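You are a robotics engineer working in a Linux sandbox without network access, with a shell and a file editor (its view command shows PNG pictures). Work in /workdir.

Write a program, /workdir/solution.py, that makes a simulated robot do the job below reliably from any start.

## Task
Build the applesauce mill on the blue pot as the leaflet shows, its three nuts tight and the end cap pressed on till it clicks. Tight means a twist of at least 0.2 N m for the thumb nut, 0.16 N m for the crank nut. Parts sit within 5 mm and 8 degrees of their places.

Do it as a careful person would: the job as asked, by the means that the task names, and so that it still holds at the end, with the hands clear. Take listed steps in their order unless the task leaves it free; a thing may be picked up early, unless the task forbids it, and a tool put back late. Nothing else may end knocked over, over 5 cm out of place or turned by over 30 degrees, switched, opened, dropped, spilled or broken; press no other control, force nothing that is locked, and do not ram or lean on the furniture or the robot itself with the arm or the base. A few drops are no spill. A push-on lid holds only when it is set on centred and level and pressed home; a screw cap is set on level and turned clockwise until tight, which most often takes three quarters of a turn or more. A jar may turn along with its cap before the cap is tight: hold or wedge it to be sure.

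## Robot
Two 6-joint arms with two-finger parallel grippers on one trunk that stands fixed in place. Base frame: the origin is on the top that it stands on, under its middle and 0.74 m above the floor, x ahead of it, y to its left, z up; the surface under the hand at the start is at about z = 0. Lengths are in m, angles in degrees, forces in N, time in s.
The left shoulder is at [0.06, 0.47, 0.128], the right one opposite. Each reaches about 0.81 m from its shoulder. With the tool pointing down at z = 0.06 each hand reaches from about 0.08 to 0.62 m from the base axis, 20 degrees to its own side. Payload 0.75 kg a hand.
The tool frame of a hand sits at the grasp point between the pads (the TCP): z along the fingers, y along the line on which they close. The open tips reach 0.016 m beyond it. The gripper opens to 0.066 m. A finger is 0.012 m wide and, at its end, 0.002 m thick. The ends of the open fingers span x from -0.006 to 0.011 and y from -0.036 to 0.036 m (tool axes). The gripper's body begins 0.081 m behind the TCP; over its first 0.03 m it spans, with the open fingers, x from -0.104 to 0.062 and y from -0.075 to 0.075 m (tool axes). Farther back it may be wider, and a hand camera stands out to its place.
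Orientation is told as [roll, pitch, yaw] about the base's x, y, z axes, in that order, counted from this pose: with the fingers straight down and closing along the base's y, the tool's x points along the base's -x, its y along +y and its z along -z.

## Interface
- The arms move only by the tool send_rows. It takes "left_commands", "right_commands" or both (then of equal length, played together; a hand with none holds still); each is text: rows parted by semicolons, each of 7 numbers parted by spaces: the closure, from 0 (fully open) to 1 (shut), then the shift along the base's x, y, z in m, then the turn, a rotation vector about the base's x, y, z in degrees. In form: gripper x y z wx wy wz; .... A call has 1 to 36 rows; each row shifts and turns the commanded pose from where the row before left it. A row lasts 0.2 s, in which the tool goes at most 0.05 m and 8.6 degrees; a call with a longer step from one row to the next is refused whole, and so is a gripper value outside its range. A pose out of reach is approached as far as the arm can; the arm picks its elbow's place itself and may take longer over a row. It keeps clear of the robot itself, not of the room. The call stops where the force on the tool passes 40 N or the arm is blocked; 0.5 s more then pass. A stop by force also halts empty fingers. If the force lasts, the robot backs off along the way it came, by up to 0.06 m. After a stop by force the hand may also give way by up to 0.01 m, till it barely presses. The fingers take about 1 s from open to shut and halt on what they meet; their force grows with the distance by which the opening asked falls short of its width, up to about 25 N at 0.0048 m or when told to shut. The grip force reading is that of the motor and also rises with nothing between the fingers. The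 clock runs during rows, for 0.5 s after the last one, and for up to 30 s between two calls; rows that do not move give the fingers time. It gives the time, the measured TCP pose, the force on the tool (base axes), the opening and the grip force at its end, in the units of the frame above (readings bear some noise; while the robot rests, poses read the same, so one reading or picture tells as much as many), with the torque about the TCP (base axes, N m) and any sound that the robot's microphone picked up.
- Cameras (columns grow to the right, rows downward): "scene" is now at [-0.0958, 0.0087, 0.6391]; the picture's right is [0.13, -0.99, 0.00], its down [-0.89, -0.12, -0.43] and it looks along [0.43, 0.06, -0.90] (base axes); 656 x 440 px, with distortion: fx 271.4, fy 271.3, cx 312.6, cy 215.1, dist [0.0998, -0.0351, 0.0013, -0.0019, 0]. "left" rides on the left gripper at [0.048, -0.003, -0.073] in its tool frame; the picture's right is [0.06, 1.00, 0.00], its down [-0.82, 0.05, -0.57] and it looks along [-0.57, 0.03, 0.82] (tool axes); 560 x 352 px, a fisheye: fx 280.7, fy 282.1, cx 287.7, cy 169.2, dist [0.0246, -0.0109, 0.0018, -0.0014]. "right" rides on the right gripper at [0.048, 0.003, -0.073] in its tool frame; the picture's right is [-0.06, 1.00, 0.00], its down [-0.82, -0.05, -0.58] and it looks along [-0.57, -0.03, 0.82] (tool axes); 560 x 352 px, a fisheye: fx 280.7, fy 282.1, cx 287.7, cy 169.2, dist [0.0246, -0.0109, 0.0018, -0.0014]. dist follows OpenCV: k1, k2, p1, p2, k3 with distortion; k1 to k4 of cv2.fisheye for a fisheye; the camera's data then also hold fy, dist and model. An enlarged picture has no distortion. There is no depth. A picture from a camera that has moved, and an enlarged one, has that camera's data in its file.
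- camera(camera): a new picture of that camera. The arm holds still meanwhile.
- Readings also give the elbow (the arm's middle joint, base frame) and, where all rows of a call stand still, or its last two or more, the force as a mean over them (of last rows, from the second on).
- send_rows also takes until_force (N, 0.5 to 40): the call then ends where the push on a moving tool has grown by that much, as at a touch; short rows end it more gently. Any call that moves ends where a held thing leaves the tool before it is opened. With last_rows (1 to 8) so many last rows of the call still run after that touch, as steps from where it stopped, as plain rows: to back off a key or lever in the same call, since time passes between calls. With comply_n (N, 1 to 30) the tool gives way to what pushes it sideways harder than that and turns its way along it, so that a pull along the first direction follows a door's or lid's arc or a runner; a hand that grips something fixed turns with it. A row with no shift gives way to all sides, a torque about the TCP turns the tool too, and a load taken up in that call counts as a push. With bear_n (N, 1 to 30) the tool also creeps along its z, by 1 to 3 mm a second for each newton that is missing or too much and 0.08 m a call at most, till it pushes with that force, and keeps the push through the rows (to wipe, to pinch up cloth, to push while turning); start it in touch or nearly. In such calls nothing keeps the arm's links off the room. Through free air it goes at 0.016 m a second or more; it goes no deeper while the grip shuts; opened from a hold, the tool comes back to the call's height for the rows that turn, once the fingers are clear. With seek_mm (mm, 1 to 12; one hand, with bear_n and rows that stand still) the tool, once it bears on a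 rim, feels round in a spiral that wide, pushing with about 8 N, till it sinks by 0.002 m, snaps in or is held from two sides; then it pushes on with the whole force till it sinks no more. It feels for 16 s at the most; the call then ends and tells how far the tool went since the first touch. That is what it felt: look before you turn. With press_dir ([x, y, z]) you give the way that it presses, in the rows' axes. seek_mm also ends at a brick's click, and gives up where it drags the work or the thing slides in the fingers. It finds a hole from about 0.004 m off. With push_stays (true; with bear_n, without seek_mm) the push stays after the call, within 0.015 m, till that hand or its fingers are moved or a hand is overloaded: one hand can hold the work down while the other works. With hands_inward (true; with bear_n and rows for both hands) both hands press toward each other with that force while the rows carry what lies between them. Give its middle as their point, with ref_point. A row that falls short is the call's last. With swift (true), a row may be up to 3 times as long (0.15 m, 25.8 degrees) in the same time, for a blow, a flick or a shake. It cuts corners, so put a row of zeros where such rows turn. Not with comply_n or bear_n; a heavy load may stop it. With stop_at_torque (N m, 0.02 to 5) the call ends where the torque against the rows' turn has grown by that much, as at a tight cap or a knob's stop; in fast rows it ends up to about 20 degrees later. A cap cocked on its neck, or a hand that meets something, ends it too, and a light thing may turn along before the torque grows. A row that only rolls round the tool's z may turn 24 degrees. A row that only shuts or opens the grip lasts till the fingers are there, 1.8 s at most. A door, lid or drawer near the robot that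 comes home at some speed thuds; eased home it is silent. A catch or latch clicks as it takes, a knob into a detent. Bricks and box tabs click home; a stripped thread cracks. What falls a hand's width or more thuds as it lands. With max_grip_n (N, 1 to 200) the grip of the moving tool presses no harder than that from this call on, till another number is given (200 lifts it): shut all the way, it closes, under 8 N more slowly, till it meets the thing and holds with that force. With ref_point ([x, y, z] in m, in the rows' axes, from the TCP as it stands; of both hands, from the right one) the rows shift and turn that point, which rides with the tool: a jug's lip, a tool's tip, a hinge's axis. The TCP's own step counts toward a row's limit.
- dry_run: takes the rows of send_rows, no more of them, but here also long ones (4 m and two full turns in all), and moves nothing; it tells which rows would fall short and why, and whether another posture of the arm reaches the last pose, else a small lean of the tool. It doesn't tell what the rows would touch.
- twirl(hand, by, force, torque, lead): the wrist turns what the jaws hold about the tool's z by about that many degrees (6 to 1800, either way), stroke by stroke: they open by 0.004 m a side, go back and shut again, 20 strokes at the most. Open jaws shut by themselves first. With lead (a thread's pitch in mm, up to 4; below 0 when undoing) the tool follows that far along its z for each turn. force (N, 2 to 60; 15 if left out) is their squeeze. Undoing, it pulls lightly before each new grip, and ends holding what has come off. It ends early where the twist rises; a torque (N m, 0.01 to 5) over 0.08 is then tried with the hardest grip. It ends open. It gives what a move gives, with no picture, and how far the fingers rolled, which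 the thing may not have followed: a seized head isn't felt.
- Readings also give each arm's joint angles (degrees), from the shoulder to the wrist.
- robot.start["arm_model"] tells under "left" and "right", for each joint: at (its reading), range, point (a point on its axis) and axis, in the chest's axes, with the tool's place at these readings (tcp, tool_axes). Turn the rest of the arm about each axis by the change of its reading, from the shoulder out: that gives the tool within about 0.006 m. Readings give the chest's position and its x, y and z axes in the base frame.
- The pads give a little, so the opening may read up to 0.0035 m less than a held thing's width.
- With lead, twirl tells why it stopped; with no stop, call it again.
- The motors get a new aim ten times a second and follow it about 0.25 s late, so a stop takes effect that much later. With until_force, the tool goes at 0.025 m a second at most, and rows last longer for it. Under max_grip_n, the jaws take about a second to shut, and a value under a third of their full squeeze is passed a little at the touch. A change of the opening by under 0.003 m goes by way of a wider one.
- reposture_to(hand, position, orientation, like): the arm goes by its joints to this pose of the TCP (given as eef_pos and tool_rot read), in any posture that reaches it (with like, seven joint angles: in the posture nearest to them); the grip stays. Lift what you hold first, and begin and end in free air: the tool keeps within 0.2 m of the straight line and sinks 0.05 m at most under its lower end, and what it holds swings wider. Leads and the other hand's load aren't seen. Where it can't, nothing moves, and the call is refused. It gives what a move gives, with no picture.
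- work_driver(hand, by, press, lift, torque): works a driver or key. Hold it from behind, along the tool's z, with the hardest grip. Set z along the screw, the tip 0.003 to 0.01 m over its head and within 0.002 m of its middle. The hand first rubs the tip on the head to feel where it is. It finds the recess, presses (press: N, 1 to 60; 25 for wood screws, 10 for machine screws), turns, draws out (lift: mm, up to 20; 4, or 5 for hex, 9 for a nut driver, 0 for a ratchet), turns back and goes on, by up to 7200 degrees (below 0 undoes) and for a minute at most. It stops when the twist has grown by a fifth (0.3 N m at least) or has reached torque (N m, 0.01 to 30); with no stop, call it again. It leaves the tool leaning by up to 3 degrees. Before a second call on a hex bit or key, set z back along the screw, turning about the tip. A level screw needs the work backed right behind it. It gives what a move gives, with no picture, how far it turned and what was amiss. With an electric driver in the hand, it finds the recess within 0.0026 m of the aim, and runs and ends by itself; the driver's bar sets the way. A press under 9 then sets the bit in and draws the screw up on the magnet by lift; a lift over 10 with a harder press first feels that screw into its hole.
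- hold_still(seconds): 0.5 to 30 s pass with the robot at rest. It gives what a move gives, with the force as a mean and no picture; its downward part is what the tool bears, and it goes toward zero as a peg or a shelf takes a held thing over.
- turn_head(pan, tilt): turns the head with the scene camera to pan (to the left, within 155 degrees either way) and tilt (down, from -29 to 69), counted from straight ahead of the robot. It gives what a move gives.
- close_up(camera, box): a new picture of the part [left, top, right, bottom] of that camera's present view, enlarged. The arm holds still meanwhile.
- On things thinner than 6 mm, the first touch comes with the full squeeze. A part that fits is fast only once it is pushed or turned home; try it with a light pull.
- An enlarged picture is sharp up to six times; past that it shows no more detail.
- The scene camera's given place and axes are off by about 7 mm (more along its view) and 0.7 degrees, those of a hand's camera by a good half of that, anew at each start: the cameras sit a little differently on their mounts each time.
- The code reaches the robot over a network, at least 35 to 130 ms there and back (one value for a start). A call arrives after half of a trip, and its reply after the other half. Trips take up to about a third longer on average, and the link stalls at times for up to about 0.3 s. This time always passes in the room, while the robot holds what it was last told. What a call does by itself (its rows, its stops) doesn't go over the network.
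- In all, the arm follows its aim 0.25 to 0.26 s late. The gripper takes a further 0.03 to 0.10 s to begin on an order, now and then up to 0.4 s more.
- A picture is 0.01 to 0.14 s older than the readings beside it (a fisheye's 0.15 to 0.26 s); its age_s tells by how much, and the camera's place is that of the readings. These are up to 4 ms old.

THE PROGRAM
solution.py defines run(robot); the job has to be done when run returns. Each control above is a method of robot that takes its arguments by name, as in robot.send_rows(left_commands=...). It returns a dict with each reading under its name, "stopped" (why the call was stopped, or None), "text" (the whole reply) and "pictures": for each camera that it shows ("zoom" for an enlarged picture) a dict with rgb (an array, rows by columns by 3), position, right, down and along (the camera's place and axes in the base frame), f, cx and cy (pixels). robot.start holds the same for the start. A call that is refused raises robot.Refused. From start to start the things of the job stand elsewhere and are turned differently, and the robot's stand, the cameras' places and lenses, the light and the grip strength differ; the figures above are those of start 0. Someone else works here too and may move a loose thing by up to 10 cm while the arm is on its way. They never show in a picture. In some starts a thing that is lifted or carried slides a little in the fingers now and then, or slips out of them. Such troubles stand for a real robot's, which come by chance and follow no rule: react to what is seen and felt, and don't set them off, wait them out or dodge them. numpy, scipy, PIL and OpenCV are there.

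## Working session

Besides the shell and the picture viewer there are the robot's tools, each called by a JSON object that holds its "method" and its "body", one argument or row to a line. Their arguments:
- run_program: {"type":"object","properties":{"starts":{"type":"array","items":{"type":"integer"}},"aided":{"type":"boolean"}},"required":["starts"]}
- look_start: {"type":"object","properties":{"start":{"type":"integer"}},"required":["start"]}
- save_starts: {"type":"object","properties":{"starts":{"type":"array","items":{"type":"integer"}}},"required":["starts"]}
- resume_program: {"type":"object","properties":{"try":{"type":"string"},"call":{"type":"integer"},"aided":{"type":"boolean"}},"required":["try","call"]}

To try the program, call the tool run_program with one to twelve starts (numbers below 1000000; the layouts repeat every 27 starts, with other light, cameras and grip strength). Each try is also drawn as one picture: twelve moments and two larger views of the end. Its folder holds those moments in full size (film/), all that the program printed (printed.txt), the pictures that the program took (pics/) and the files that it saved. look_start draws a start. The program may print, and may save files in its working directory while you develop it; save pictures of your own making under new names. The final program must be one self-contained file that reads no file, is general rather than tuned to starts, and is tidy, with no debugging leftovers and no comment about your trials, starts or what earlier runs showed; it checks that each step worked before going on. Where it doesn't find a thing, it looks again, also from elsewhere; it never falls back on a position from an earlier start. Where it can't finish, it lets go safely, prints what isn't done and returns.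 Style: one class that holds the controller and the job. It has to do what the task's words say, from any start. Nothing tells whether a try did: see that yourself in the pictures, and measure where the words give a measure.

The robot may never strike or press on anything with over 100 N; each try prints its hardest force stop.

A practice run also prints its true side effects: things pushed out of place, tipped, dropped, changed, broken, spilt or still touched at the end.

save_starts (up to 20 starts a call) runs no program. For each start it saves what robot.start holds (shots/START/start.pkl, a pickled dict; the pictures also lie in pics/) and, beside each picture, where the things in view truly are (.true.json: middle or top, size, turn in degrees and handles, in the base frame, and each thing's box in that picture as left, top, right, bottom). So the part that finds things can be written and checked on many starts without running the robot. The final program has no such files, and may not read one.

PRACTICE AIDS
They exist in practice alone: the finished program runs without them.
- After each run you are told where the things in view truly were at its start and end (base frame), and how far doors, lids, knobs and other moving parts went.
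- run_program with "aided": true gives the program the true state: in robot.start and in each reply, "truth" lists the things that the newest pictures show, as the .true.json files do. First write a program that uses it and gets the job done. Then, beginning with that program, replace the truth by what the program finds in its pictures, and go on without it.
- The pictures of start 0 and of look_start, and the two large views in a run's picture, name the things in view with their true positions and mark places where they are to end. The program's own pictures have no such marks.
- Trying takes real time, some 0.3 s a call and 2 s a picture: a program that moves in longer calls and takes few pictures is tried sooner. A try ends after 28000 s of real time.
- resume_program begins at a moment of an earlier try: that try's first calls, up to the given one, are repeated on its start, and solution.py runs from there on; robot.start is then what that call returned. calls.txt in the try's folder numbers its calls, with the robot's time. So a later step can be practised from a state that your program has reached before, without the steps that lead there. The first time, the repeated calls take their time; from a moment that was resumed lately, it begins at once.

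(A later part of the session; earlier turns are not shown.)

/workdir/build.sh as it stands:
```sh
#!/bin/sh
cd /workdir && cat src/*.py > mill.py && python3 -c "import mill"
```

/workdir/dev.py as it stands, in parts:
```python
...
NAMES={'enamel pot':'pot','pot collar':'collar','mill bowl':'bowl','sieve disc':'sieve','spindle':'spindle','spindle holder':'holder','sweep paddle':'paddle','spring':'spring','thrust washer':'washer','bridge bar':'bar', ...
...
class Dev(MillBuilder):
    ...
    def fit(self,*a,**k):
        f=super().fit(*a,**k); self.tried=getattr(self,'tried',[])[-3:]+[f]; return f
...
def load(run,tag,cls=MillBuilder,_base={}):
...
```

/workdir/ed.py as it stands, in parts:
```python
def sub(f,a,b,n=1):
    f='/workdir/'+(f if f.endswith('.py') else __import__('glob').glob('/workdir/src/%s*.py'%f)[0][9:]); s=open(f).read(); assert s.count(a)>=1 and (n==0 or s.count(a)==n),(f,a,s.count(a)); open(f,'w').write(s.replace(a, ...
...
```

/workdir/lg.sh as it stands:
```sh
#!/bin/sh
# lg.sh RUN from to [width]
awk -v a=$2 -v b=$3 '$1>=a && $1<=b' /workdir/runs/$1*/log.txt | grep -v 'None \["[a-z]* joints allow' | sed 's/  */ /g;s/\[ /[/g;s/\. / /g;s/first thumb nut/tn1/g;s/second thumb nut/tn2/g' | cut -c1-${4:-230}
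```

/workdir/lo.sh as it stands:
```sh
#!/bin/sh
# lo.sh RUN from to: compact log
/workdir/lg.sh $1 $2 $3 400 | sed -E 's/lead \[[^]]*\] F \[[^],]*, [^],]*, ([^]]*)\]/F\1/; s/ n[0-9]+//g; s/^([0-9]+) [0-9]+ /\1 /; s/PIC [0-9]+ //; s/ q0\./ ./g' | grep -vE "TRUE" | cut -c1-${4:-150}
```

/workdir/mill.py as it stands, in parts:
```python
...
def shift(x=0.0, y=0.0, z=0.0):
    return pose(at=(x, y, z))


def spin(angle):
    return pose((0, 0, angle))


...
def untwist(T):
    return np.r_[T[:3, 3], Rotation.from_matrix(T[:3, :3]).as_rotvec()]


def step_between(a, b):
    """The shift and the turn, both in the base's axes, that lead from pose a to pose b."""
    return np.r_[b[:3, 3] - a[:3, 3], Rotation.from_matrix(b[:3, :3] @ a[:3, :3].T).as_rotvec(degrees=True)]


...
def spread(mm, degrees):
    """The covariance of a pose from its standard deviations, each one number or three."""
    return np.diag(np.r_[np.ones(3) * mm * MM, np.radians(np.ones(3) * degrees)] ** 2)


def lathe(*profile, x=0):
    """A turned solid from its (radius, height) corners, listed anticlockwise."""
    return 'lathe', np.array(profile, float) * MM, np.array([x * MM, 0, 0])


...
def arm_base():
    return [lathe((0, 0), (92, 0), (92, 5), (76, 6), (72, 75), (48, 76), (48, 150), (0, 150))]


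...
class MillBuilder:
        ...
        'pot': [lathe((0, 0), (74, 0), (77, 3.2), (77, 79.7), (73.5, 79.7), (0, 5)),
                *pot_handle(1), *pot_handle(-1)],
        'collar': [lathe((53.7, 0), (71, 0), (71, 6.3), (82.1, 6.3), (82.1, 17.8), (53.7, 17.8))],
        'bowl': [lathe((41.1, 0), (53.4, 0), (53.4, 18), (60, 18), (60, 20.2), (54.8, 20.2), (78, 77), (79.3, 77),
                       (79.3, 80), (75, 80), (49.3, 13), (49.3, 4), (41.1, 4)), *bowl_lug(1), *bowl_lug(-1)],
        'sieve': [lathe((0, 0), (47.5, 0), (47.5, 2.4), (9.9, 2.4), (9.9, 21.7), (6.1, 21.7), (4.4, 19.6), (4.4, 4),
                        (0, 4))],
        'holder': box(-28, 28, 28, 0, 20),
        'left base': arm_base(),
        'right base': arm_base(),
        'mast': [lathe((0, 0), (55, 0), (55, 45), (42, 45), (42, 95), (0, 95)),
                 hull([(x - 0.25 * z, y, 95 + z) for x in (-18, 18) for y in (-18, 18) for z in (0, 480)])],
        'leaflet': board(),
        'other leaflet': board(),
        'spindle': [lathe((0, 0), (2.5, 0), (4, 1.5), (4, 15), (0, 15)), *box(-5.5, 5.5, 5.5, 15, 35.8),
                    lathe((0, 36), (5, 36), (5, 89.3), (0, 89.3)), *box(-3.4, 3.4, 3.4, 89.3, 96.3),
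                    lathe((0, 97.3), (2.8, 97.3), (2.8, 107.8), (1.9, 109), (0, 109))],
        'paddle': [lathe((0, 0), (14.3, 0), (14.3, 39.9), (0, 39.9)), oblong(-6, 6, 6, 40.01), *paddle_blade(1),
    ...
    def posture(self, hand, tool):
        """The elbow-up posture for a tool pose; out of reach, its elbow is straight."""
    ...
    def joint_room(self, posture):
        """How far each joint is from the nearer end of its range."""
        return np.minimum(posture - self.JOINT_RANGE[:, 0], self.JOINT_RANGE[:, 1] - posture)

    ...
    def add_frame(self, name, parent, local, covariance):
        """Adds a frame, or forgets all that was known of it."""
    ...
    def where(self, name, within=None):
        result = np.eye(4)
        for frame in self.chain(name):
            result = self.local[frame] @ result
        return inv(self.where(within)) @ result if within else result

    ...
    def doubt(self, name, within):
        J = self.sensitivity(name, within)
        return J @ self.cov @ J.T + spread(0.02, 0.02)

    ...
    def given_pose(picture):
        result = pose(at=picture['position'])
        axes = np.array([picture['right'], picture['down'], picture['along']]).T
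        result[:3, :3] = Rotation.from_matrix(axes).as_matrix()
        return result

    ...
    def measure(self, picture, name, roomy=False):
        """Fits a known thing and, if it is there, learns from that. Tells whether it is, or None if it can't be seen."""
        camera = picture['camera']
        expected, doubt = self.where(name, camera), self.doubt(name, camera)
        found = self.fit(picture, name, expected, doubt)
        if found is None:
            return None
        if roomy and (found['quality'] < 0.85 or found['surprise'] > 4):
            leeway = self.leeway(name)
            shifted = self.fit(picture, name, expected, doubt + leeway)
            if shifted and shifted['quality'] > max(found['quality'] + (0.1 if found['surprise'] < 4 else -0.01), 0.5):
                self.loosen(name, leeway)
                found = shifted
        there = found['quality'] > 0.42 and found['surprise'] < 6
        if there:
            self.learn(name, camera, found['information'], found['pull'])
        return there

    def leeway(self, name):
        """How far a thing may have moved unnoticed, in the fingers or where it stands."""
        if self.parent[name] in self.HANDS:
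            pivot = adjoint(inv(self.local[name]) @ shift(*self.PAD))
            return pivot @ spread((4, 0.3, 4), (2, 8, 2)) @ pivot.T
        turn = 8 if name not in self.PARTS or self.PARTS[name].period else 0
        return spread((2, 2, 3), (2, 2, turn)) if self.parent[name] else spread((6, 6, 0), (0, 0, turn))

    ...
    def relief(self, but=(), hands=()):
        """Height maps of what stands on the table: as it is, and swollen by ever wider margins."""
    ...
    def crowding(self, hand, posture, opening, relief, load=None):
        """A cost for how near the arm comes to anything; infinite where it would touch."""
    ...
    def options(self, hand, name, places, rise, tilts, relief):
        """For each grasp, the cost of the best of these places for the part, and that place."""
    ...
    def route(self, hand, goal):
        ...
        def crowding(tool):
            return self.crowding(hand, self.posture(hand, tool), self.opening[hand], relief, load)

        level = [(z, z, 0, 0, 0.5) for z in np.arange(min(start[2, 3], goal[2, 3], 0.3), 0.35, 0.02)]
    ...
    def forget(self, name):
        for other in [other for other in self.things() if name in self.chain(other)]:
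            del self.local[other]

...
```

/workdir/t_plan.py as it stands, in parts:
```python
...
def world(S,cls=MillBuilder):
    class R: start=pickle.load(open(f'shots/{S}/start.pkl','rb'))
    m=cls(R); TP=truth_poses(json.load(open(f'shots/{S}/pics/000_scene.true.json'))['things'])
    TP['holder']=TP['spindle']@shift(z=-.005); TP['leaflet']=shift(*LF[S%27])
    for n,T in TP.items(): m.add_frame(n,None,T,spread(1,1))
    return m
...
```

View /workdir/v/a.jpg

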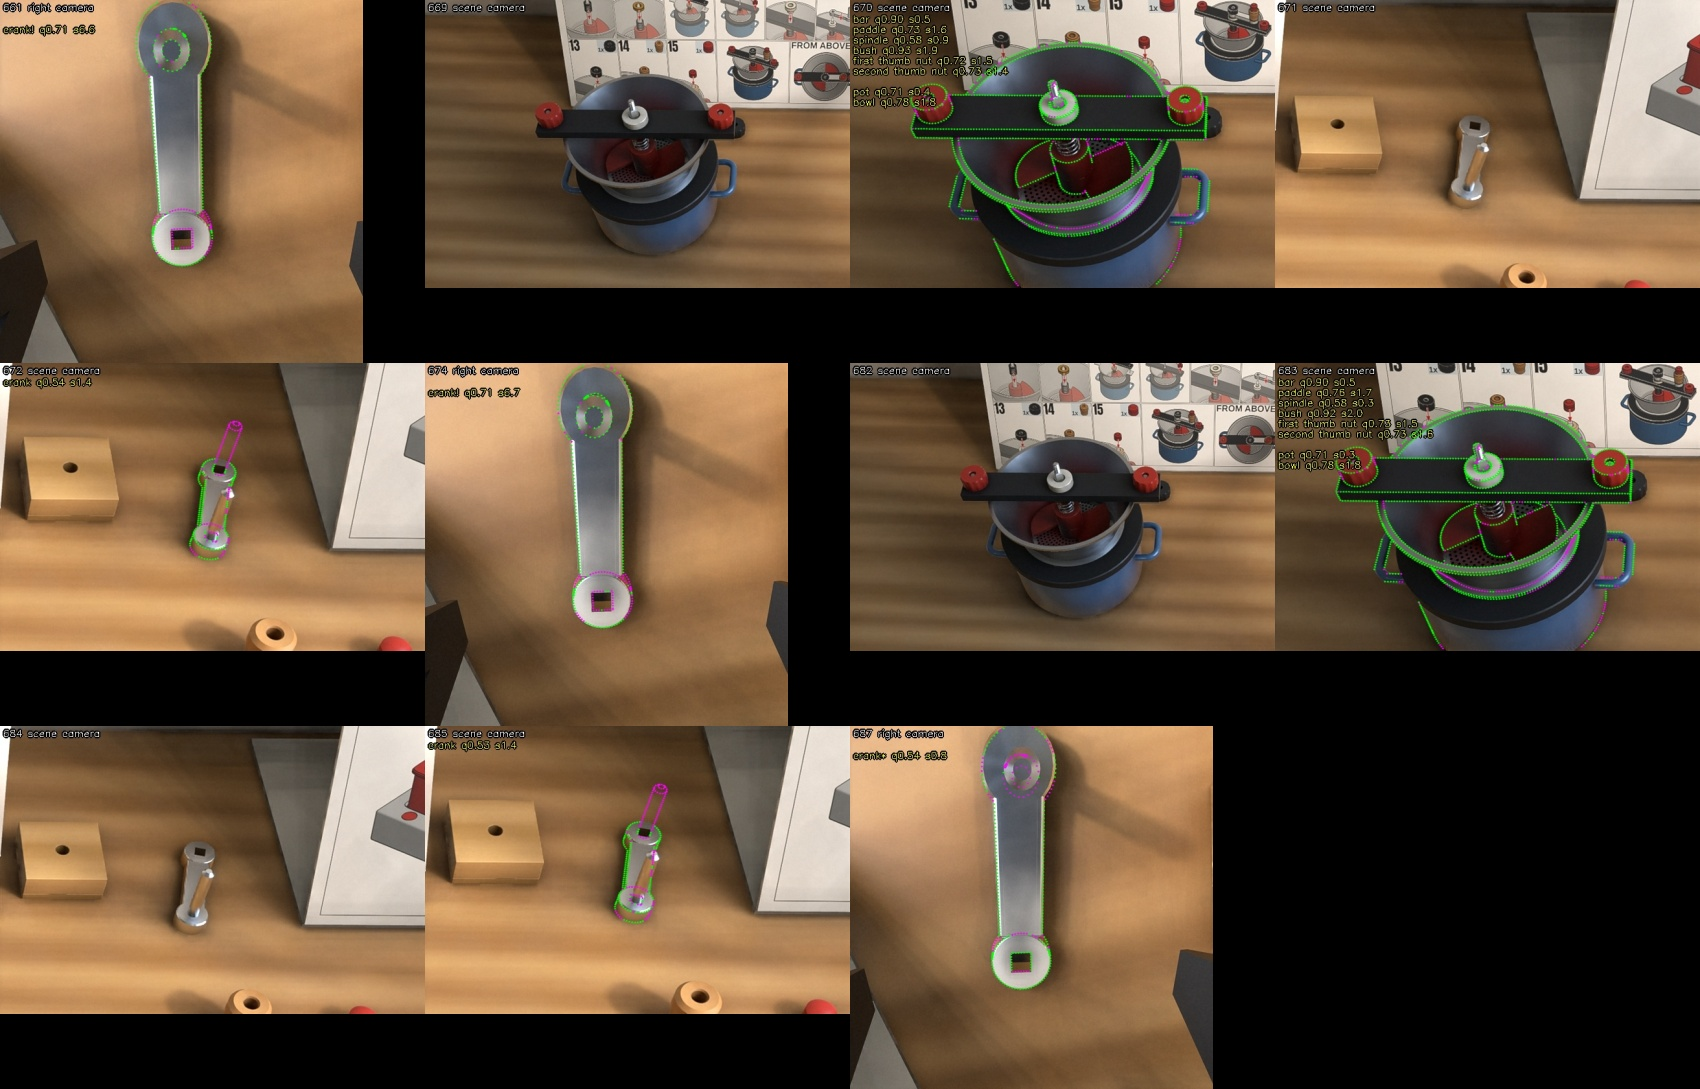

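```bash
cd /workdir && cat > t2.py <<'E'
from dev import *
for no in (661,674,687,689):
    m=load('027_start127',no)
    cam='right camera'; e,d=m.where('crank',cam),m.doubt('crank',cam)
    sc=np.array([1e3]*3+[57.3]*3)
    print('sd',np.sqrt(np.diag(d))*sc, 'posture',m.posture('right',m.read['right']).round())
    for extra in (0*d,m.leeway('crank'),spread(3,1),spread(10,3)):
        f=m.fit(m.pic,'crank',e,d+extra); print(untwist(inv(e)@f['pose'])*sc,'q%.2f s%.1f'%(f['quality'],f['surprise']))
    print(np.degrees(m.errors['right arm']),np.degrees(np.sqrt(np.diag(m.cov)[m.slot['right arm']])))
E
OMP_NUM_THREADS=1 python3 t2.py; grep -h "PIC.* right" runs/027_start127/log.txt | cut -c1-150 | head -50
```

```text
sd [1.12 1.13 0.95 0.31 0.29 0.29] posture [24. 46. 54. -4. 80. 37.]
[ 2.09  3.91  1.52  0.59  0.29 -1.47] q0.68 s6.5
[ 2.02  4.34  1.43  0.28  0.37 -2.15] q0.75 s2.2
[ 1.99  4.22  1.57  0.45  0.44 -1.92] q0.75 s2.5
[ 1.77  4.54  1.04  1.91 -0.36 -2.1 ] q0.66 s1.1
[-1.95  0.34 -0.66  4.12  0.4  -1.24 -0.29 -0.08 -0.11] [0.07 0.21 0.31 0.15 0.21 0.22 0.17 0.31 0.24]
sd [1.12 1.13 0.95 0.31 0.29 0.29] posture [24. 45. 55. -4. 80. 37.]
[ 0.92  4.66 -1.06  0.34 -0.1  -0.51] q0.39 s4.4
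[ 2.32  4.62  1.46  0.28  0.41 -2.17] q0.78 s2.4
[ 2.29  4.53  1.6   0.51  0.5  -1.94] q0.78 s2.6
[ 1.95  4.6   1.88  0.32  0.99 -2.17] q0.76 s1.0
[-1.95  0.34 -0.66  4.12  0.4  -1.23 -0.29 -0.08 -0.11] [0.07 0.21 0.31 0.15 0.21 0.22 0.17 0.31 0.24]
sd [1.12 1.13 0.94 0.31 0.29 0.29] posture [23. 45. 55. -4. 80. 36.]
[ 0.42  3.96 -0.77  0.42  0.05 -1.08] q0.51 s4.8
[ 1.28  4.41  0.26  0.01 -0.06 -2.19] q0.68 s0.9
[ 2.    4.33  1.79  0.48  0.5  -1.91] q0.74 s2.5
[ 1.97  4.34  1.93  0.47  0.54 -1.92] q0.78 s0.9
[-1.95  0.34 -0.65  4.13  0.4  -1.23 -0.29 -0.08 -0.11] [0.07 0.21 0.31 0.15 0.21 0.22 0.17 0.31 0.24]
sd [0.68 0.67 0.65 0.26 0.27 0.19] posture [23. 48. 61. -4. 71. 39.]
[ 0.01 -0.46  0.59  0.01 -0.01  0.01] q0.49 s1.1
[ 1.53 -0.27  1.87  0.11  0.32 -0.19] q0.61 s3.0
[ 1.62 -0.28  2.53  0.19  0.32 -0.14] q0.65 s1.1
[ 1.64 -0.28  2.55  0.2   0.32 -0.14] q0.66 s0.3
[-1.95  0.34 -0.65  4.12  0.39 -1.23 -0.29 -0.09 -0.1 ] [0.07 0.21 0.31 0.15 0.2  0.22 0.17 0.31 0.23]
9 16  PIC 6 right right q0.98 s1.0 n230
124 156 PICK spindle right tilt 45
126 161  PIC 126 right spindle q0.66 s1.7 n172
128 164  PIC 128 right spindle q0.52 s3.4 n266
133 170  PIC 133 right spindle q0.56 s1.2 n266
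135 177  PIC 135 right bowl q0.76 s3.4 n194; sieve q0.78 s1.8 n87; spindle q0.52 s1.9 n95
138 179  PIC 138 right bowl q0.82 s2.1 n234; sieve q0.94 s1.0 n30; spindle* q0.65 s1.8 n207
146 187  PIC 146 right bowl q0.78 s1.5 n93; sieve q0.79 s1.8 n120; spindle q0.62 s0.9 n188
149 191  PIC 149 right bowl q0.81 s2.7 n254; spindle q0.60 s1.7 n143
152 199 PICK paddle right tilt 0
154 209  PIC 154 right paddle q0.81 s3.1 n323
156 211  PIC 156 right paddle q0.73 s2.0 n415
164 220  PIC 164 right paddle q0.86 s1.9 n335
166 224  PIC 166 right paddle q0.82 s0.4 n334
209 288 PICK spring right tilt 0
211 296  PIC 211 right spring q0.80 s2.1 n212
213 298  PIC 213 right spring q0.65 s0.8 n508
221 307  PIC 221 right spring q0.60 s1.4 n402
223 314  PIC 223 right spring* q0.69 s0.7 n413
305 429 PICK bar right tilt 0
307 436  PIC 307 right bar* q0.92 s0.6 n342
309 438  PIC 309 right bar q0.93 s1.2 n438
316 446  PIC 316 right bar q0.90 s1.3 n418
318 452  PIC 318 right bar q0.92 s0.7 n419
659 896 PICK crank right tilt 0
661 904  PIC 661 right crank! q0.71 s6.6 n376
672 915 PICK crank right tilt 0
674 924  PIC 674 right crank! q0.71 s6.7 n376
685 935 PICK crank right tilt 0
687 944  PIC 687 right crank* q0.54 s0.8 n367
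689 946  PIC 689 right crank* q0.63 s3.1 n511
693 951  PIC 693 right crank q0.72 s0.4 n436
695 957  PIC 695 right crank q0.71 s0.3 n435
774 1085  PIC 774 right bar q0.86 s4.4 n267; bowl q0.75 s2.3 n39; crank nut q0.70 s1.8 n78; first thumb nut q0.71 s2.9 n47; second thumb nut q0.68 s1.
776 1088  PIC 776 right bar q0.88 s0.7 n211; bowl q0.68 s1.1 n283; bush q0.84 s3.0 n51; crank nut q0.68 s1.4 n68; first thumb nut q0.76 s1.2 n27; seco
940 1308 PICK grip right tilt 0
944 1321  PIC 944 right grip q0.78 s3.0 n272
946 1323  PIC 946 right grip q0.73 s1.2 n597
952 1330  PIC 952 right grip q0.75 s0.7 n519
954 1335  PIC 954 right grip q0.77 s0.3 n499
995 1397 PICK cap right tilt 30
997 1404  PIC 997 right cap q0.83 s2.2 n213
999 1406  PIC 999 right cap q0.96 s1.3 n203
1006 1414  PIC 1006 right cap q0.95 s0.4 n146
1008 1420  PIC 1008 right cap q0.96 s0.4 n129
```

```bash
cd /workdir && ls runs/027_start127/ && cat > t2.py <<'E'
from dev import *
import re
txt={127:"enamel pot middle [0.334, 0.141, 0.04], turned -91.0 degrees; pot collar middle [0.25, -0.092, 0.009], turned -84.0 degrees; mill bowl middle [0.385, 0.434, 0.051], turned -98.0 degrees; sieve disc middle [0.121, 0.087, 0.011], turned 55.0 degrees; spindle middle [0.548, -0.186, 0.06], turned -90.0 degrees; sweep paddle middle [0.187, -0.282, 0.02], turned 117.0 degrees; spring middle [0.276, -0.325, 0.012], turned -146.0 degrees; thrust washer middle [0.043, 0.277, 0.004], turned 134.0 degrees; bridge bar middle [0.429, -0.116, 0.005], turned -101.0 degrees; bearing bush middle [0.19, 0.417, 0.009], turned 74.0 degrees; crank middle [0.527, -0.28, 0.025], turned 166.0 degrees; wooden grip middle [0.403, -0.289, 0.016], turned -84.0 degrees; thumb nut middle [0.249, 0.509, 0.007], turned -120.0 degrees; thumb nut middle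 [0.249, 0.421, 0.007], turned -114.0 degrees; crank nut middle [0.457, 0.045, 0.008], turned 156.0 degrees; end cap middle [0.407, -0.367, 0.008], turned -22.0 degrees"}
TR={}
for n,p,a in re.findall(r'([a-z ]+) middle (\[.*?\]), turned (\S+)',txt[127]):
    n=NAMES[n.strip()]; T=shift(*eval(p)[:2])@spin(float(a)); TR[n]=T@shift(-.0301) if n=='crank' else T
for tag in ('before_collar','before_spindle','before_bar','before_crank'):
    m=load('027_start127',tag); print(tag, untwist(inv(m.given_pose(m.lens['scene camera']))@m.where('scene camera'))[:3]*1e3, np.degrees(m.errors['right arm']))
    for n,T in TR.items():
        if n in m.local and m.parent[n] in (None,'holder') and 'thumb' not in n: print('   ',n,(step_between(T,m.where(n))*[1e3,1e3,1e3,1,1,1]).round(1)[[0,1,2,5]],end='')
    print()
E
OMP_NUM_THREADS=1 python3 t2.py
```

```text
calls.txt
film
film.png
log.txt
map.png
moves.pkl
ov
pics
printed.txt
solution.py
st
before_collar [17.21  6.71  2.37] [0. 0. 0. 0. 0. 0. 0. 0. 0.]
    pot [  8.1   8.8   0.2 179.8]    collar [ 6.1  8.7 -0.1 84. ]    bowl [  9.7  10.6  -0.1 179.6]    sieve [  7.1  10.    0.1 -55. ]    spindle [ 7.5  7.4  5.  90. ]    paddle [ 6.2  8.5  0.  -0.4]    spring [  6.5   7.8  -0.  146. ]    washer [   7.8   11.     0.  -134. ]    bar [  6.8   8.4   0.1 179.8]    bush [  9.3  10.7   0.  -74. ]    crank [ 7.1  6.8  0.  -0.2]    grip [ 6.5  7.8  0.  84. ]    crank nut [   8.1    8.8   -0.  -156. ]    cap [ 5.9  7.2 -0.  22. ]
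before_spindle [26.78  6.6   2.86] [0. 0. 0. 0. 0. 0. 0. 0. 0.]
    pot [   8.5    5.1    0.1 -179.3]    spindle [13.6  6.6  5.  90.8]    paddle [12.9  2.4  0.   0.4]    spring [ 14.2   3.3  -0.  146. ]    washer [   7.     3.2   -0.  -134. ]    bar [  11.7    6.     0.1 -179.4]    bush [  6.5   4.9  -0.  -74. ]    crank [14.6  5.6  0.   0.6]    grip [13.8  5.   0.  84. ]    crank nut [  10.8    6.9   -0.  -156. ]    cap [14.4  4.3 -0.  22. ]
before_bar [23.22  9.54  1.15] [-1.91  0.44 -0.74  4.16  0.28 -1.23 -0.34 -0.08 -0.12]
    pot [  4.8   3.3  -0.  179.9]    bar [   6.4    3.3    0.1 -180. ]    bush [  7.1   4.5  -0.  -74. ]    crank [ 7.2  2.  -0.   0. ]    grip [ 6.6  2.6  0.  84. ]    crank nut [   7.2    3.8   -0.  -156. ]    cap [ 6.4  1.9 -0.  22. ]
before_crank [23.32 10.02  1.02] [-1.95  0.34 -0.66  4.12  0.4  -1.23 -0.29 -0.08 -0.11]
    pot [   5.7    1.9   -0.  -179.7]    grip [ 6.7  1.3  0.  84. ]    crank nut [   7.2    2.7   -0.  -156. ]    cap [ 6.5  0.6 -0.  22. ]
```

```bash
cd /workdir && ./lg.sh 027_start129 284 366 330 | grep -vE "PIC|SAVE|TRUE" | head -40; python3 - <<'E'
import pickle,numpy as np
np.set_printoptions(precision=0,suppress=True,linewidth=200)
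f=open('/workdir/runs/027_start129/moves.pkl','rb')
while 1:
    r=pickle.load(f)
    if r[0] in(285,286,291,292,293,355,356,357,358): print(r[0],r[1],r[2],r[4][-1] if r[4] else None)
    if r[0]>360: break
E
```

```text
284 420 off [0.29 1.06 0.17 0.09 0.2 -0.16]
285 427 mv l 12 err [4.6 1.9 -1 ] lead [-0.2 0.3 0.4 -0.1 -0.1 -0.1] F [-6.2, 2.5, 1.3] op 0.0657
287 430 mv l 4 err [-0.7 -1.9 -0.4] lead [0.2 0.8 0.4 -0.1 0 0.1] F [2.8, -0.1, 3.5] op 0.0397
289 431 mv l 1 err [-0.3 -2.6 -0.3] lead [0.2 0.8 0.4 -0.1 0.1 0.1] F [3.1, -1.0, 4.6] op 0.0397
290 432 mv l 1 err [0 -0.2 -0.6] lead [0.2 0.8 0.4 -0 -0.1 -0.1] F [0.4, -0.9, 3.3] op 0.0397
292 435 mv l 4 err [0.1 1 -1.8] lead [-0.1 -0.9 -0.4 0.1 0.1 -0.1] F [-1.6, -0.4, -6.8] op 0.0232
293 435 HELD washer [0.3 0.13 1.2 -0.21 -0.22 0.09] 0.0232
294 442 TEXT send_rows None ['left hand out of reach, approached as far as the arm can: row 27 (row 27: joint 5 at its end (1 is at the shoulder); short by 0.013 m and 6.0 degrees)']
295 444 MISHAP RuntimeError('the left arm falls short of its goal')
298 454 mv l 19 err [1.2 0.9 -0.1] lead [0 0.8 0.4 -0.1 -0.1 0.1] F [2.0, -1.1, 4.4] op 0.0229
300 456 mv l 4 err [-0.4 -0.4 -1.8] lead [0.2 0.7 0.3 -0.1 0.1 -0.1] F [3.6, -1.1, 2.3] op 0.0229
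301 457 mv l 2 err [0.8 -0.5 3.3] lead [0.1 1.2 0.5 0 -0.3 -0.1] F [1.9, -0.1, 8.4] op 0.0229
303 460 mv l 4 err [0.2 1.2 -2.5] lead [-0.1 -0.9 -0.4 -0 0.1 -0.1] F [-1.2, 0.1, -5.8] op 0.04
304 464 mv l 12 err [-0.8 -0.7 1.3] lead [0 -0.6 0.4 0.1 -0.1 -0.1] F [6.8, 4.4, 5.7] op 0.04
310 474 mv l 12 err [-0.5 -0.5 -1.4] lead [0.1 0.8 0.4 -0.1 0.1 0.1] F [0.8, 1.0, 3.5] op 0.066
312 476 mv l 4 err [-0.1 -0.9 0.5] lead [-0 0.9 0.4 -0.1 -0.1 0.1] F [2.1, -0.4, 4.3] op 0.04
314 478 mv l 1 err [-0.4 -1.2 0.6] lead [0.1 0.9 0.3 0.1 -0.1 -0.1] F [3.0, -0.5, 4.6] op 0.04
315 479 mv l 1 err [-0.7 0.6 -1.1] lead [0.1 0.8 0.3 0 -0.1 -0.1] F [3.1, -1.3, 4.7] op 0.04
316 480 mv l 1 err [-0.3 -0.1 0.1] lead [-0.2 0.9 0.1 0.1 -0.1 -0.1] F [0.5, 1.3, 6.6] op 0.04
318 483 mv l 4 err [-0.4 -0.2 -2.5] lead [0.1 -0.9 -0.4 0.1 0.2 0.1] F [-1.7, 0.9, -6.6] op 0.0245
319 483 HELD washer [0.01 0.09 -0.11 -0.15 -0.4 0.11] 0.0245
320 491 TEXT send_rows None ['left hand out of reach, approached as far as the arm can: row 31 (row 31: joint 5 at its end (1 is at the shoulder); short by 0.011 m and 6.0 degrees)']
321 493 MISHAP RuntimeError('the left arm falls short of its goal')
324 498 TEXT send_rows None ['left hand out of reach, approached as far as the arm can: row 5 (row 5: joint 5 at its end (1 is at the shoulder); short by 0.019 m and 0.0 degrees)']
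325 499 MISHAP RuntimeError('the left arm falls short of its goal')
328 503 TEXT send_rows None ['left hand out of reach, approached as far as the arm can: row 1 (row 1: joint 5 at its end (1 is at the shoulder); short by 0.004 m and 0.0 degrees)']
328 503 MISHAP RuntimeError('the left arm falls short of its goal')
331 506 TEXT send_rows None ['left hand out of reach, approached as far as the arm can: row 1 (row 1: joint 5 at its end (1 is at the shoulder); short by 0.014 m and 1.0 degrees)']
332 507 MISHAP RuntimeError('the left arm falls short of its goal')
335 518 mv l 19 err [-0.5 0.2 0.1] lead [0.2 0.9 0.2 -0.1 -0 0.1] F [-0.9, -0.1, 1.8] op 0.0232
337 520 mv l 4 err [-1.2 -0.9 -0.8] lead [-0.1 0.8 0.2 0.1 -0.1 -0.1] F [2.0, -1.5, 3.8] op 0.0232
338 521 mv l 2 err [-0.9 -0.3 3 ] lead [0.2 1.3 0.5 -0.4 -0.6 0.7] F [-3.6, 2.1, 10.9] op 0.0232
340 524 mv l 4 err [0.2 1.4 -4.5] lead [-0.2 -0.9 -0.4 -0.1 0.1 0.1] F [-0.8, 0.6, -6.4] op 0.0403
341 528 mv l 12 err [-3 -1 -1.3] lead [-0 -0 -0.4 0.1 0.2 -0 ] F [-0.2, -0.2, -6.6] op 0.0403
347 539 mv l 16 err [0 -0.1 2 ] lead [-0.2 0.8 0.4 0.1 -0.2 -0.1] F [1.8, 0.8, 4.0] op 0.066
349 541 mv l 4 err [-0.1 -0.5 0.6] lead [-0.2 0.8 -0.4 0.1 -0.1 0.1] F [-6.7, 4.4, 2.4] op 0.04
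351 543 mv l 1 err [0.4 -1.5 -1.1] lead [-0 0.5 -0 -0.1 -0.1 0.1] F [-7.6, 4.0, 2.9] op 0.04
352 544 mv l 1 err [2.7 -1.6 -0.6] lead [0.2 0.4 0.4 0.1 0.2 -0.1] F [2.6, -0.8, 3.5] op 0.04
353 545 mv l 1 err [1 -0.4 0.2] lead [0.2 -0.1 0.4 0.1 0.1 -0.1] F [5.4, -3.6, 3.2] op 0.04
354 546 mv l 1 err [0.7 -0.1 0.1] lead [0.2 -0.3 0.4 0.1 0.2 0.1] F [4.6, -4.8, 0.2] op 0.04
285 left [ 32. -13.  94.  -5.  97.   1.] [-16.  29.  89. -38.  64. -76.]
292 left [-20.  35.  93. -43.  54. -72.] [-20.  33.  91. -41.  57. -75.]
356 left [ -26.   25.  109.  -45.   24. -112.] [ -26.   22.  108.  -39.   28. -119.]
```

```bash
cd /workdir && python3 - <<'E'
import pickle
s=pickle.load(open('shots/0/start.pkl','rb')); print(s['arm_model']['left']['range'], s['arm_model']['left']['at'])
E
sed -n 478,484p runs/027_start131/calls.txt | cut -c1-200; ./lo.sh 027_start129 1130 1163
```

```text
[[-175.0, 175.0], [-104.0, 70.0], [0.0, 0.0], [2.0, 178.0], [-175.0, 175.0], [-105.0, 126.0], [-175.0, 175.0]] [49.96, 7.72, 0.0, 67.76, 0.02, 105.22, 49.84]
478 673.6 s close_up
479 674.0 s dry_run
480 674.1 s dry_run
481 674.2 s dry_run
482 674.3 s dry_run
483 674.3 s dry_run
484 674.4 s dry_run
1130 mv l 6 err [-1.9 1.6 0.4] F-7.1 op 0.0167 off [-7.3 -8.3 39.7 -0.1 0.1 -0.2]
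1131 left bar .87 s0.6; bowl .85 s2.1; paddle .66 s1.6; crank .57 s2.4; grip .81 s2.9; bush .90 s1.8; crank nut .63 s1.1; tn2 .86 s2.3; pot .84 s1.2; 
1131 off [-9.53 -8.35 36.98 1.22 -1.08 -1.64]
1132 mv l 2 err [0.6 -0.3 6.2] F9.8 op 0.0167 off [-5.1 -11.4 31 -0.6 -0.3 0 ]
1133 scene bar .94 s1.1; bowl .89 s1.9; paddle .56 s2.6; crank .63 s1.5; grip .89 s2.2; bush .86 s2.0; crank nut .78 s1.2; tn2 .93 s2.8; cap .88 s2.2
1133 off [-4.52 -10.53 31.49 -0.8 -0.23 0.37]
1134 left bar .94 s1.5; bowl .87 s1.3; paddle .57 s1.6; crank .80 s2.0; grip .85 s1.0; bush .71 s1.1; crank nut .63 s1.4; tn2 .70 s0.9; cap .73 s0.7
1134 off [-4.85 -10.5 31.54 -0.8 -0.16 0.42]
1134 LINE cap 9
1135 mv l 3 err [0 0.2 0.4] F8.9 op 0.0167 off [0.1 0.2 19.4 0.2 0.1 0.2]
1136 mv l 1 err [0.9 0.6 -0.3] F7.3 op 0.0167 off [1 0.3 15.6 0 -0.1 -0.1]
1137 mv l 1 err [0.2 -0.5 0 ] F7.5 op 0.0167 off [0.1 -0.7 14 -0.5 -0.2 -0.1]
1138 mv l 1 err [-0.8 0.2 1.4] F-6.3 op 0.0167 off [-0.7 0.3 13.9 -0.2 0.1 -0.2]
1139 mv l 1 err [-1.1 0.6 -2.2] F5.3 op 0.0167 off [-1.1 1.1 9.4 0.1 0.2 -0.1]
1140 mv l 1 err [-1 0.6 -2.1] F-7.8 op 0.0167 off [-0.9 1.1 9 0.3 0.2 -0 ]
1141 mv l 1 err [0.7 0.8 0.3] F-8.5 op 0.0167 off [1 0.6 11.3 0.3 -0.2 0.2]
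1142 mv l 2 err [0.6 -0.6 -0.6] F7.4 op 0.0167 off [0.3 -0.7 5.7 0.2 0.1 0.1]
1143 mv l 2 err [0.3 0.3 2.6] F7.8 op 0.0167 off [0.6 0.1 1.3 -0.2 -0.1 0.1]
1144 mv l 1 err [-0.5 -0.1 3.3] F10.2 op 0.0167 off [-0.3 -0.2 0.3 -0.4 -0.1 0.1]
1145 left bar .92 s1.2; bowl .92 s2.7; paddle .86 s2.0; crank .53 s2.2; grip .75 s3.3; bush .81 s1.7; crank nut .85 s1.1; tn2 .79 s2.0; cap .73 s0.2
1145 off [-0.47 -1.84 1.03 0.37 -0.53 1.17]
1147 mv l 5 err [1.7 1.6 -0.2] F-10.4 op 0.0319 off [-0.5 -1.8 1 0.4 -0.5 1.2]
1148 left bar .91 s0.8; bowl .87 s0.7; paddle .76 s2.1; crank .81 s1.5; grip .53 s3.4; bush .76 s1.4; crank nut .78 s1.4; tn2 .80 s1.9; cap .81 s1.3
1148 off [-0.35 -1.39 2.24 1.58 -0.63 0.72]
1148 SAVE press wall 2461
1149 roll -59 to -56 T 0.06 lead [-0.1 0.6 0.3 -0.1 -0.5 -0.4] 0.0338
1150 left bar .85 s1.6; bowl .89 s2.3; paddle .88 s1.8; crank .67 s2.6; grip! .32 s3.3; bush .74 s2.2; crank nut .58 s1.8; tn2 .89 s1.7; pot! .87 s6.7
1151 mv l 3 err [0.2 -0.8 0.7] F6.3 op 0.0338
1152 mv l 2 err [0.7 -0.5 -2.5] F7.8 op 0.0338
1153 left bar .82 s1.8; bowl .88 s1.5; paddle .89 s1.0; crank .62 s2.0; grip! .26 s1.7; bush .84 s1.6; crank nut .58 s2.0; tn2 .83 s1.1; pot .82 s1.7;
1154 mv l 1 err [0 0.3 -0.5] F7.5 op 0.0338
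1156 mv l 1 err [-0.8 0.1 2 ] F10.5 op 0.017
1157 TEXT send_rows None ['heard: snap']
1157 mv l 1 err [-1.4 0.5 1.9] F10.3 op 0.017
1160 mv l 4 err [-0.4 1.5 -1.6] F-11.3 op 0.0341
1161 left bar .84 s0.2; bowl .85 s1.7; paddle .84 s0.8; crank .65 s1.6; grip! .39 s3.3; bush .78 s3.3; crank nut .58 s2.0; tn2 .72 s1.6; tn1 .74 s1.2;
1161 DONE click
1161 SAVE revolve crank wall 2482
1161 REVOLVE crank -178 185
1162 mv l 20 err [0.5 -0.4 1.2] F5.7 op 0.0341
```

```bash
cd /workdir && cat ed.py && cat > e2.py <<'E'
from ed import *
sub('20',"""            shifted = self.fit(picture, name, expected, doubt + leeway)
            if shifted and shifted['quality'] > max(found['quality'] + (0.1 if found['surprise'] < 4 else -0.01), 0.5):
""","""            tries = [self.fit(picture, name, expected, doubt + leeway) for _ in range(2)]
            shifted = max(filter(None, tries), key=lambda fit: fit['quality'], default=None)
            handicap = np.interp(found['surprise'], (3.5, 4, 5.5, 6), (0.1, 0, -0.04, -1))
            if shifted and shifted['quality'] > max(found['quality'] + handicap, 0.5):
""")
sub('40',"""            return self.crowding(hand, self.posture(hand, tool), self.opening[hand], relief, load)
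""","""            posture = self.posture(hand, tool)
            overreach = np.maximum(-self.joint_room(posture) - 1, 0).sum()
            return self.crowding(hand, posture, self.opening[hand], relief, load) + 5 * overreach
""")
sub('00',"""        'left base': arm_base(),
""","""        'finished mill': [lathe((0, 0), (100, 0), (100, 175), (0, 200))],
        'left base': arm_base(),
""")
E
python3 e2.py && ./build.sh && cat > t2.py <<'E'
from t_plan import *
for S in range(int(sys.argv[1]),27,2):
    m=world(S); out=[]
    for n in list(m.PARTS)[2:]:
        if n not in m.local: continue
        d=norm((m.where(n)-m.where('pot'))[:2,3])
        if d>.27: continue
        c=[]
        for virt in (0,1):
            if virt: m.add_frame('finished mill','pot',np.eye(4),spread(0,0))
            r=m.relief([n]+['collar','bowl']*virt)
            c.append(min(o[0] for h in m.HANDS for o in m.options(h,n,[m.where(n)],.03,m.TILTS,r)))
            if virt: m.forget('finished mill')
        if c[1]>8: out.append('%s d%.0f %.0f>%.0f'%(n,d*1e3,*c))
    print(S,out,flush=True)
E
export OMP_NUM_THREADS=1; python3 t2.py 0 > /tmp/a & python3 t2.py 1 >/tmp/b; wait; sort -n /tmp/a /tmp/b
```

```text
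def sub(f,a,b,n=1):
    f='/workdir/'+(f if f.endswith('.py') else __import__('glob').glob('/workdir/src/%s*.py'%f)[0][9:]); s=open(f).read(); assert s.count(a)>=1 and (n==0 or s.count(a)==n),(f,a,s.count(a)); open(f,'w').write(s.replace(a,b))
def method(f,name,new):
    """replace (or with new='' delete) a method"""
    import re,glob
    f=glob.glob('/workdir/src/%s*.py'%f)[0]; s=open(f).read()
    m=re.search(r'(    @staticmethod\n)?    def %s\(.*?(?=\n    (def |@|# ----)|\Z)'%name,s,re.S); assert m,name
    open(f,'w').write(s[:m.start()]+(new.strip('\n')+'\n' if new else '')+s[m.end()+(0 if new else 1):])
0 ['second thumb nut d162 1>8']
1 ['second thumb nut d128 2>23']
2 ['bar d213 11>11']
3 []
4 []
5 ['crank d193 7>20']
6 []
7 ['crank nut d141 2>14']
8 ['crank d173 4>22']
9 ['bar d249 11>11', 'crank nut d164 7>9']
11 ['crank nut d144 4>inf']
13 ['bush d169 4>10', 'crank d170 2>22']
15 []
17 ['crank d119 3>22']
19 ['crank nut d156 6>10']
21 ['washer d121 3>14', 'bar d206 11>11']
23 []
25 ['crank d161 7>16']Traceback (most recent call last):
  File "/workdir/t2.py", line 3, in <module>
    m=world(S); out=[]
  File "/workdir/t_plan.py", line 7, in world
    TP['holder']=TP['spindle']@shift(z=-.005); TP['leaflet']=shift(*LF[S%27])
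                 ~~^^^^^^^^^^^
KeyError: 'spindle'
```

```bash
cd /workdir && sed -i "s/    TP\['holder'\]=TP\['spindle'\]@shift(z=-.005); TP/    if 'spindle' in TP: TP['holder']=TP['spindle']@shift(z=-.005)\n    TP/" t_plan.py && OMP_NUM_THREADS=1 python3 t2.py 10
```

```text
10 []
12 ['bush d125 2>9', 'crank nut d140 2>9']
14 ['crank d216 9>9']
16 []
18 ['crank nut d174 3>10']
20 []
22 ['crank d160 1>23']
24 []
26 ['bar d238 13>13']
```

```bash
cd /workdir && python3 - <<'E'
import collections
L=[l.split() for l in open('runs/027_start127/calls.txt') if l[0].isdigit()]
d=collections.defaultdict(lambda:[0,0.])
for a,b in zip(L,L[1:]):
    k=(a[3],b[3]); d[k][0]+=1; d[k][1]+=float(b[1])-float(a[1])
for k,v in sorted(d.items(),key=lambda x:-x[1][1]): print(k,v[0],round(v[1]))
E
head -3 runs/027_start127/calls.txt; grep SAVE runs/027_start127/log.txt
```

```text
('send_rows', 'send_rows') 546 766
('close_up', 'send_rows') 193 545
('reposture_to', 'send_rows') 15 82
('send_rows', 'reposture_to') 32 25
('close_up', 'close_up') 46 23
('dry_run', 'send_rows') 2 11
('send_rows', 'close_up') 180 10
('hold_still', 'send_rows') 3 4
('close_up', 'hold_still') 2 3
('send_rows', 'hold_still') 1 2
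('reposture_to', 'turn_head') 1 1
('close_up', 'dry_run') 2 1
('reposture_to', 'reposture_to') 1 1
('reposture_to', 'close_up') 16 1
('turn_head', 'camera') 1 0
('camera', 'close_up') 1 0
1 1.0 s reposture_to
2 1.1 s close_up
3 5.9 s send_rows
35 16 SAVE before collar wall 53
44 47 SAVE held collar wall 67
63 70 SAVE before bowl wall 92
75 87 SAVE held bowl wall 110
97 115 SAVE before sieve wall 151
106 131 SAVE held sieve wall 167
124 156 SAVE before spindle wall 197
133 170 SAVE held spindle wall 208
152 199 SAVE before paddle wall 239
181 253 SAVE held paddle wall 293
209 288 SAVE before spring wall 332
239 344 SAVE held spring wall 379
263 376 SAVE before washer wall 416
274 392 SAVE held washer wall 430
305 429 SAVE before bar wall 474
333 480 SAVE held bar wall 517
357 516 SAVE before first thumb nut wall 554
369 530 SAVE held first thumb nut wall 566
383 545 SAVE tighten first thumb nut wall 585
480 670 SAVE before second thumb nut wall 799
492 685 SAVE held second thumb nut wall 817
506 702 SAVE tighten second thumb nut wall 842
606 828 SAVE revolve bar wall 1095
621 849 SAVE before bush wall 1129
631 861 SAVE held bush wall 1144
659 896 SAVE before crank wall 1214
661 904 SAVE mishap 661 wall 1225
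670 915 SAVE before crank wall 1238
674 924 SAVE mishap 674 wall 1253
683 935 SAVE before crank wall 1267
712 988 SAVE held crank wall 1349
732 1017 SAVE before crank nut wall 1402
742 1033 SAVE held crank nut wall 1427
756 1050 SAVE tighten crank nut wall 1470
756 1050 SAVE revolve crank wall 1470
887 1238 SAVE revolve crank wall 1977
887 1238 SAVE mishap 887 wall 1978
899 1260 SAVE revolve crank wall 1998
940 1308 SAVE before grip wall 2074
971 1366 SAVE held grip wall 2122
995 1397 SAVE before cap wall 2161
1024 1451 SAVE held cap wall 2204
1041 1471 SAVE press wall 2232
1041 1471 SAVE revolve crank wall 2232
```

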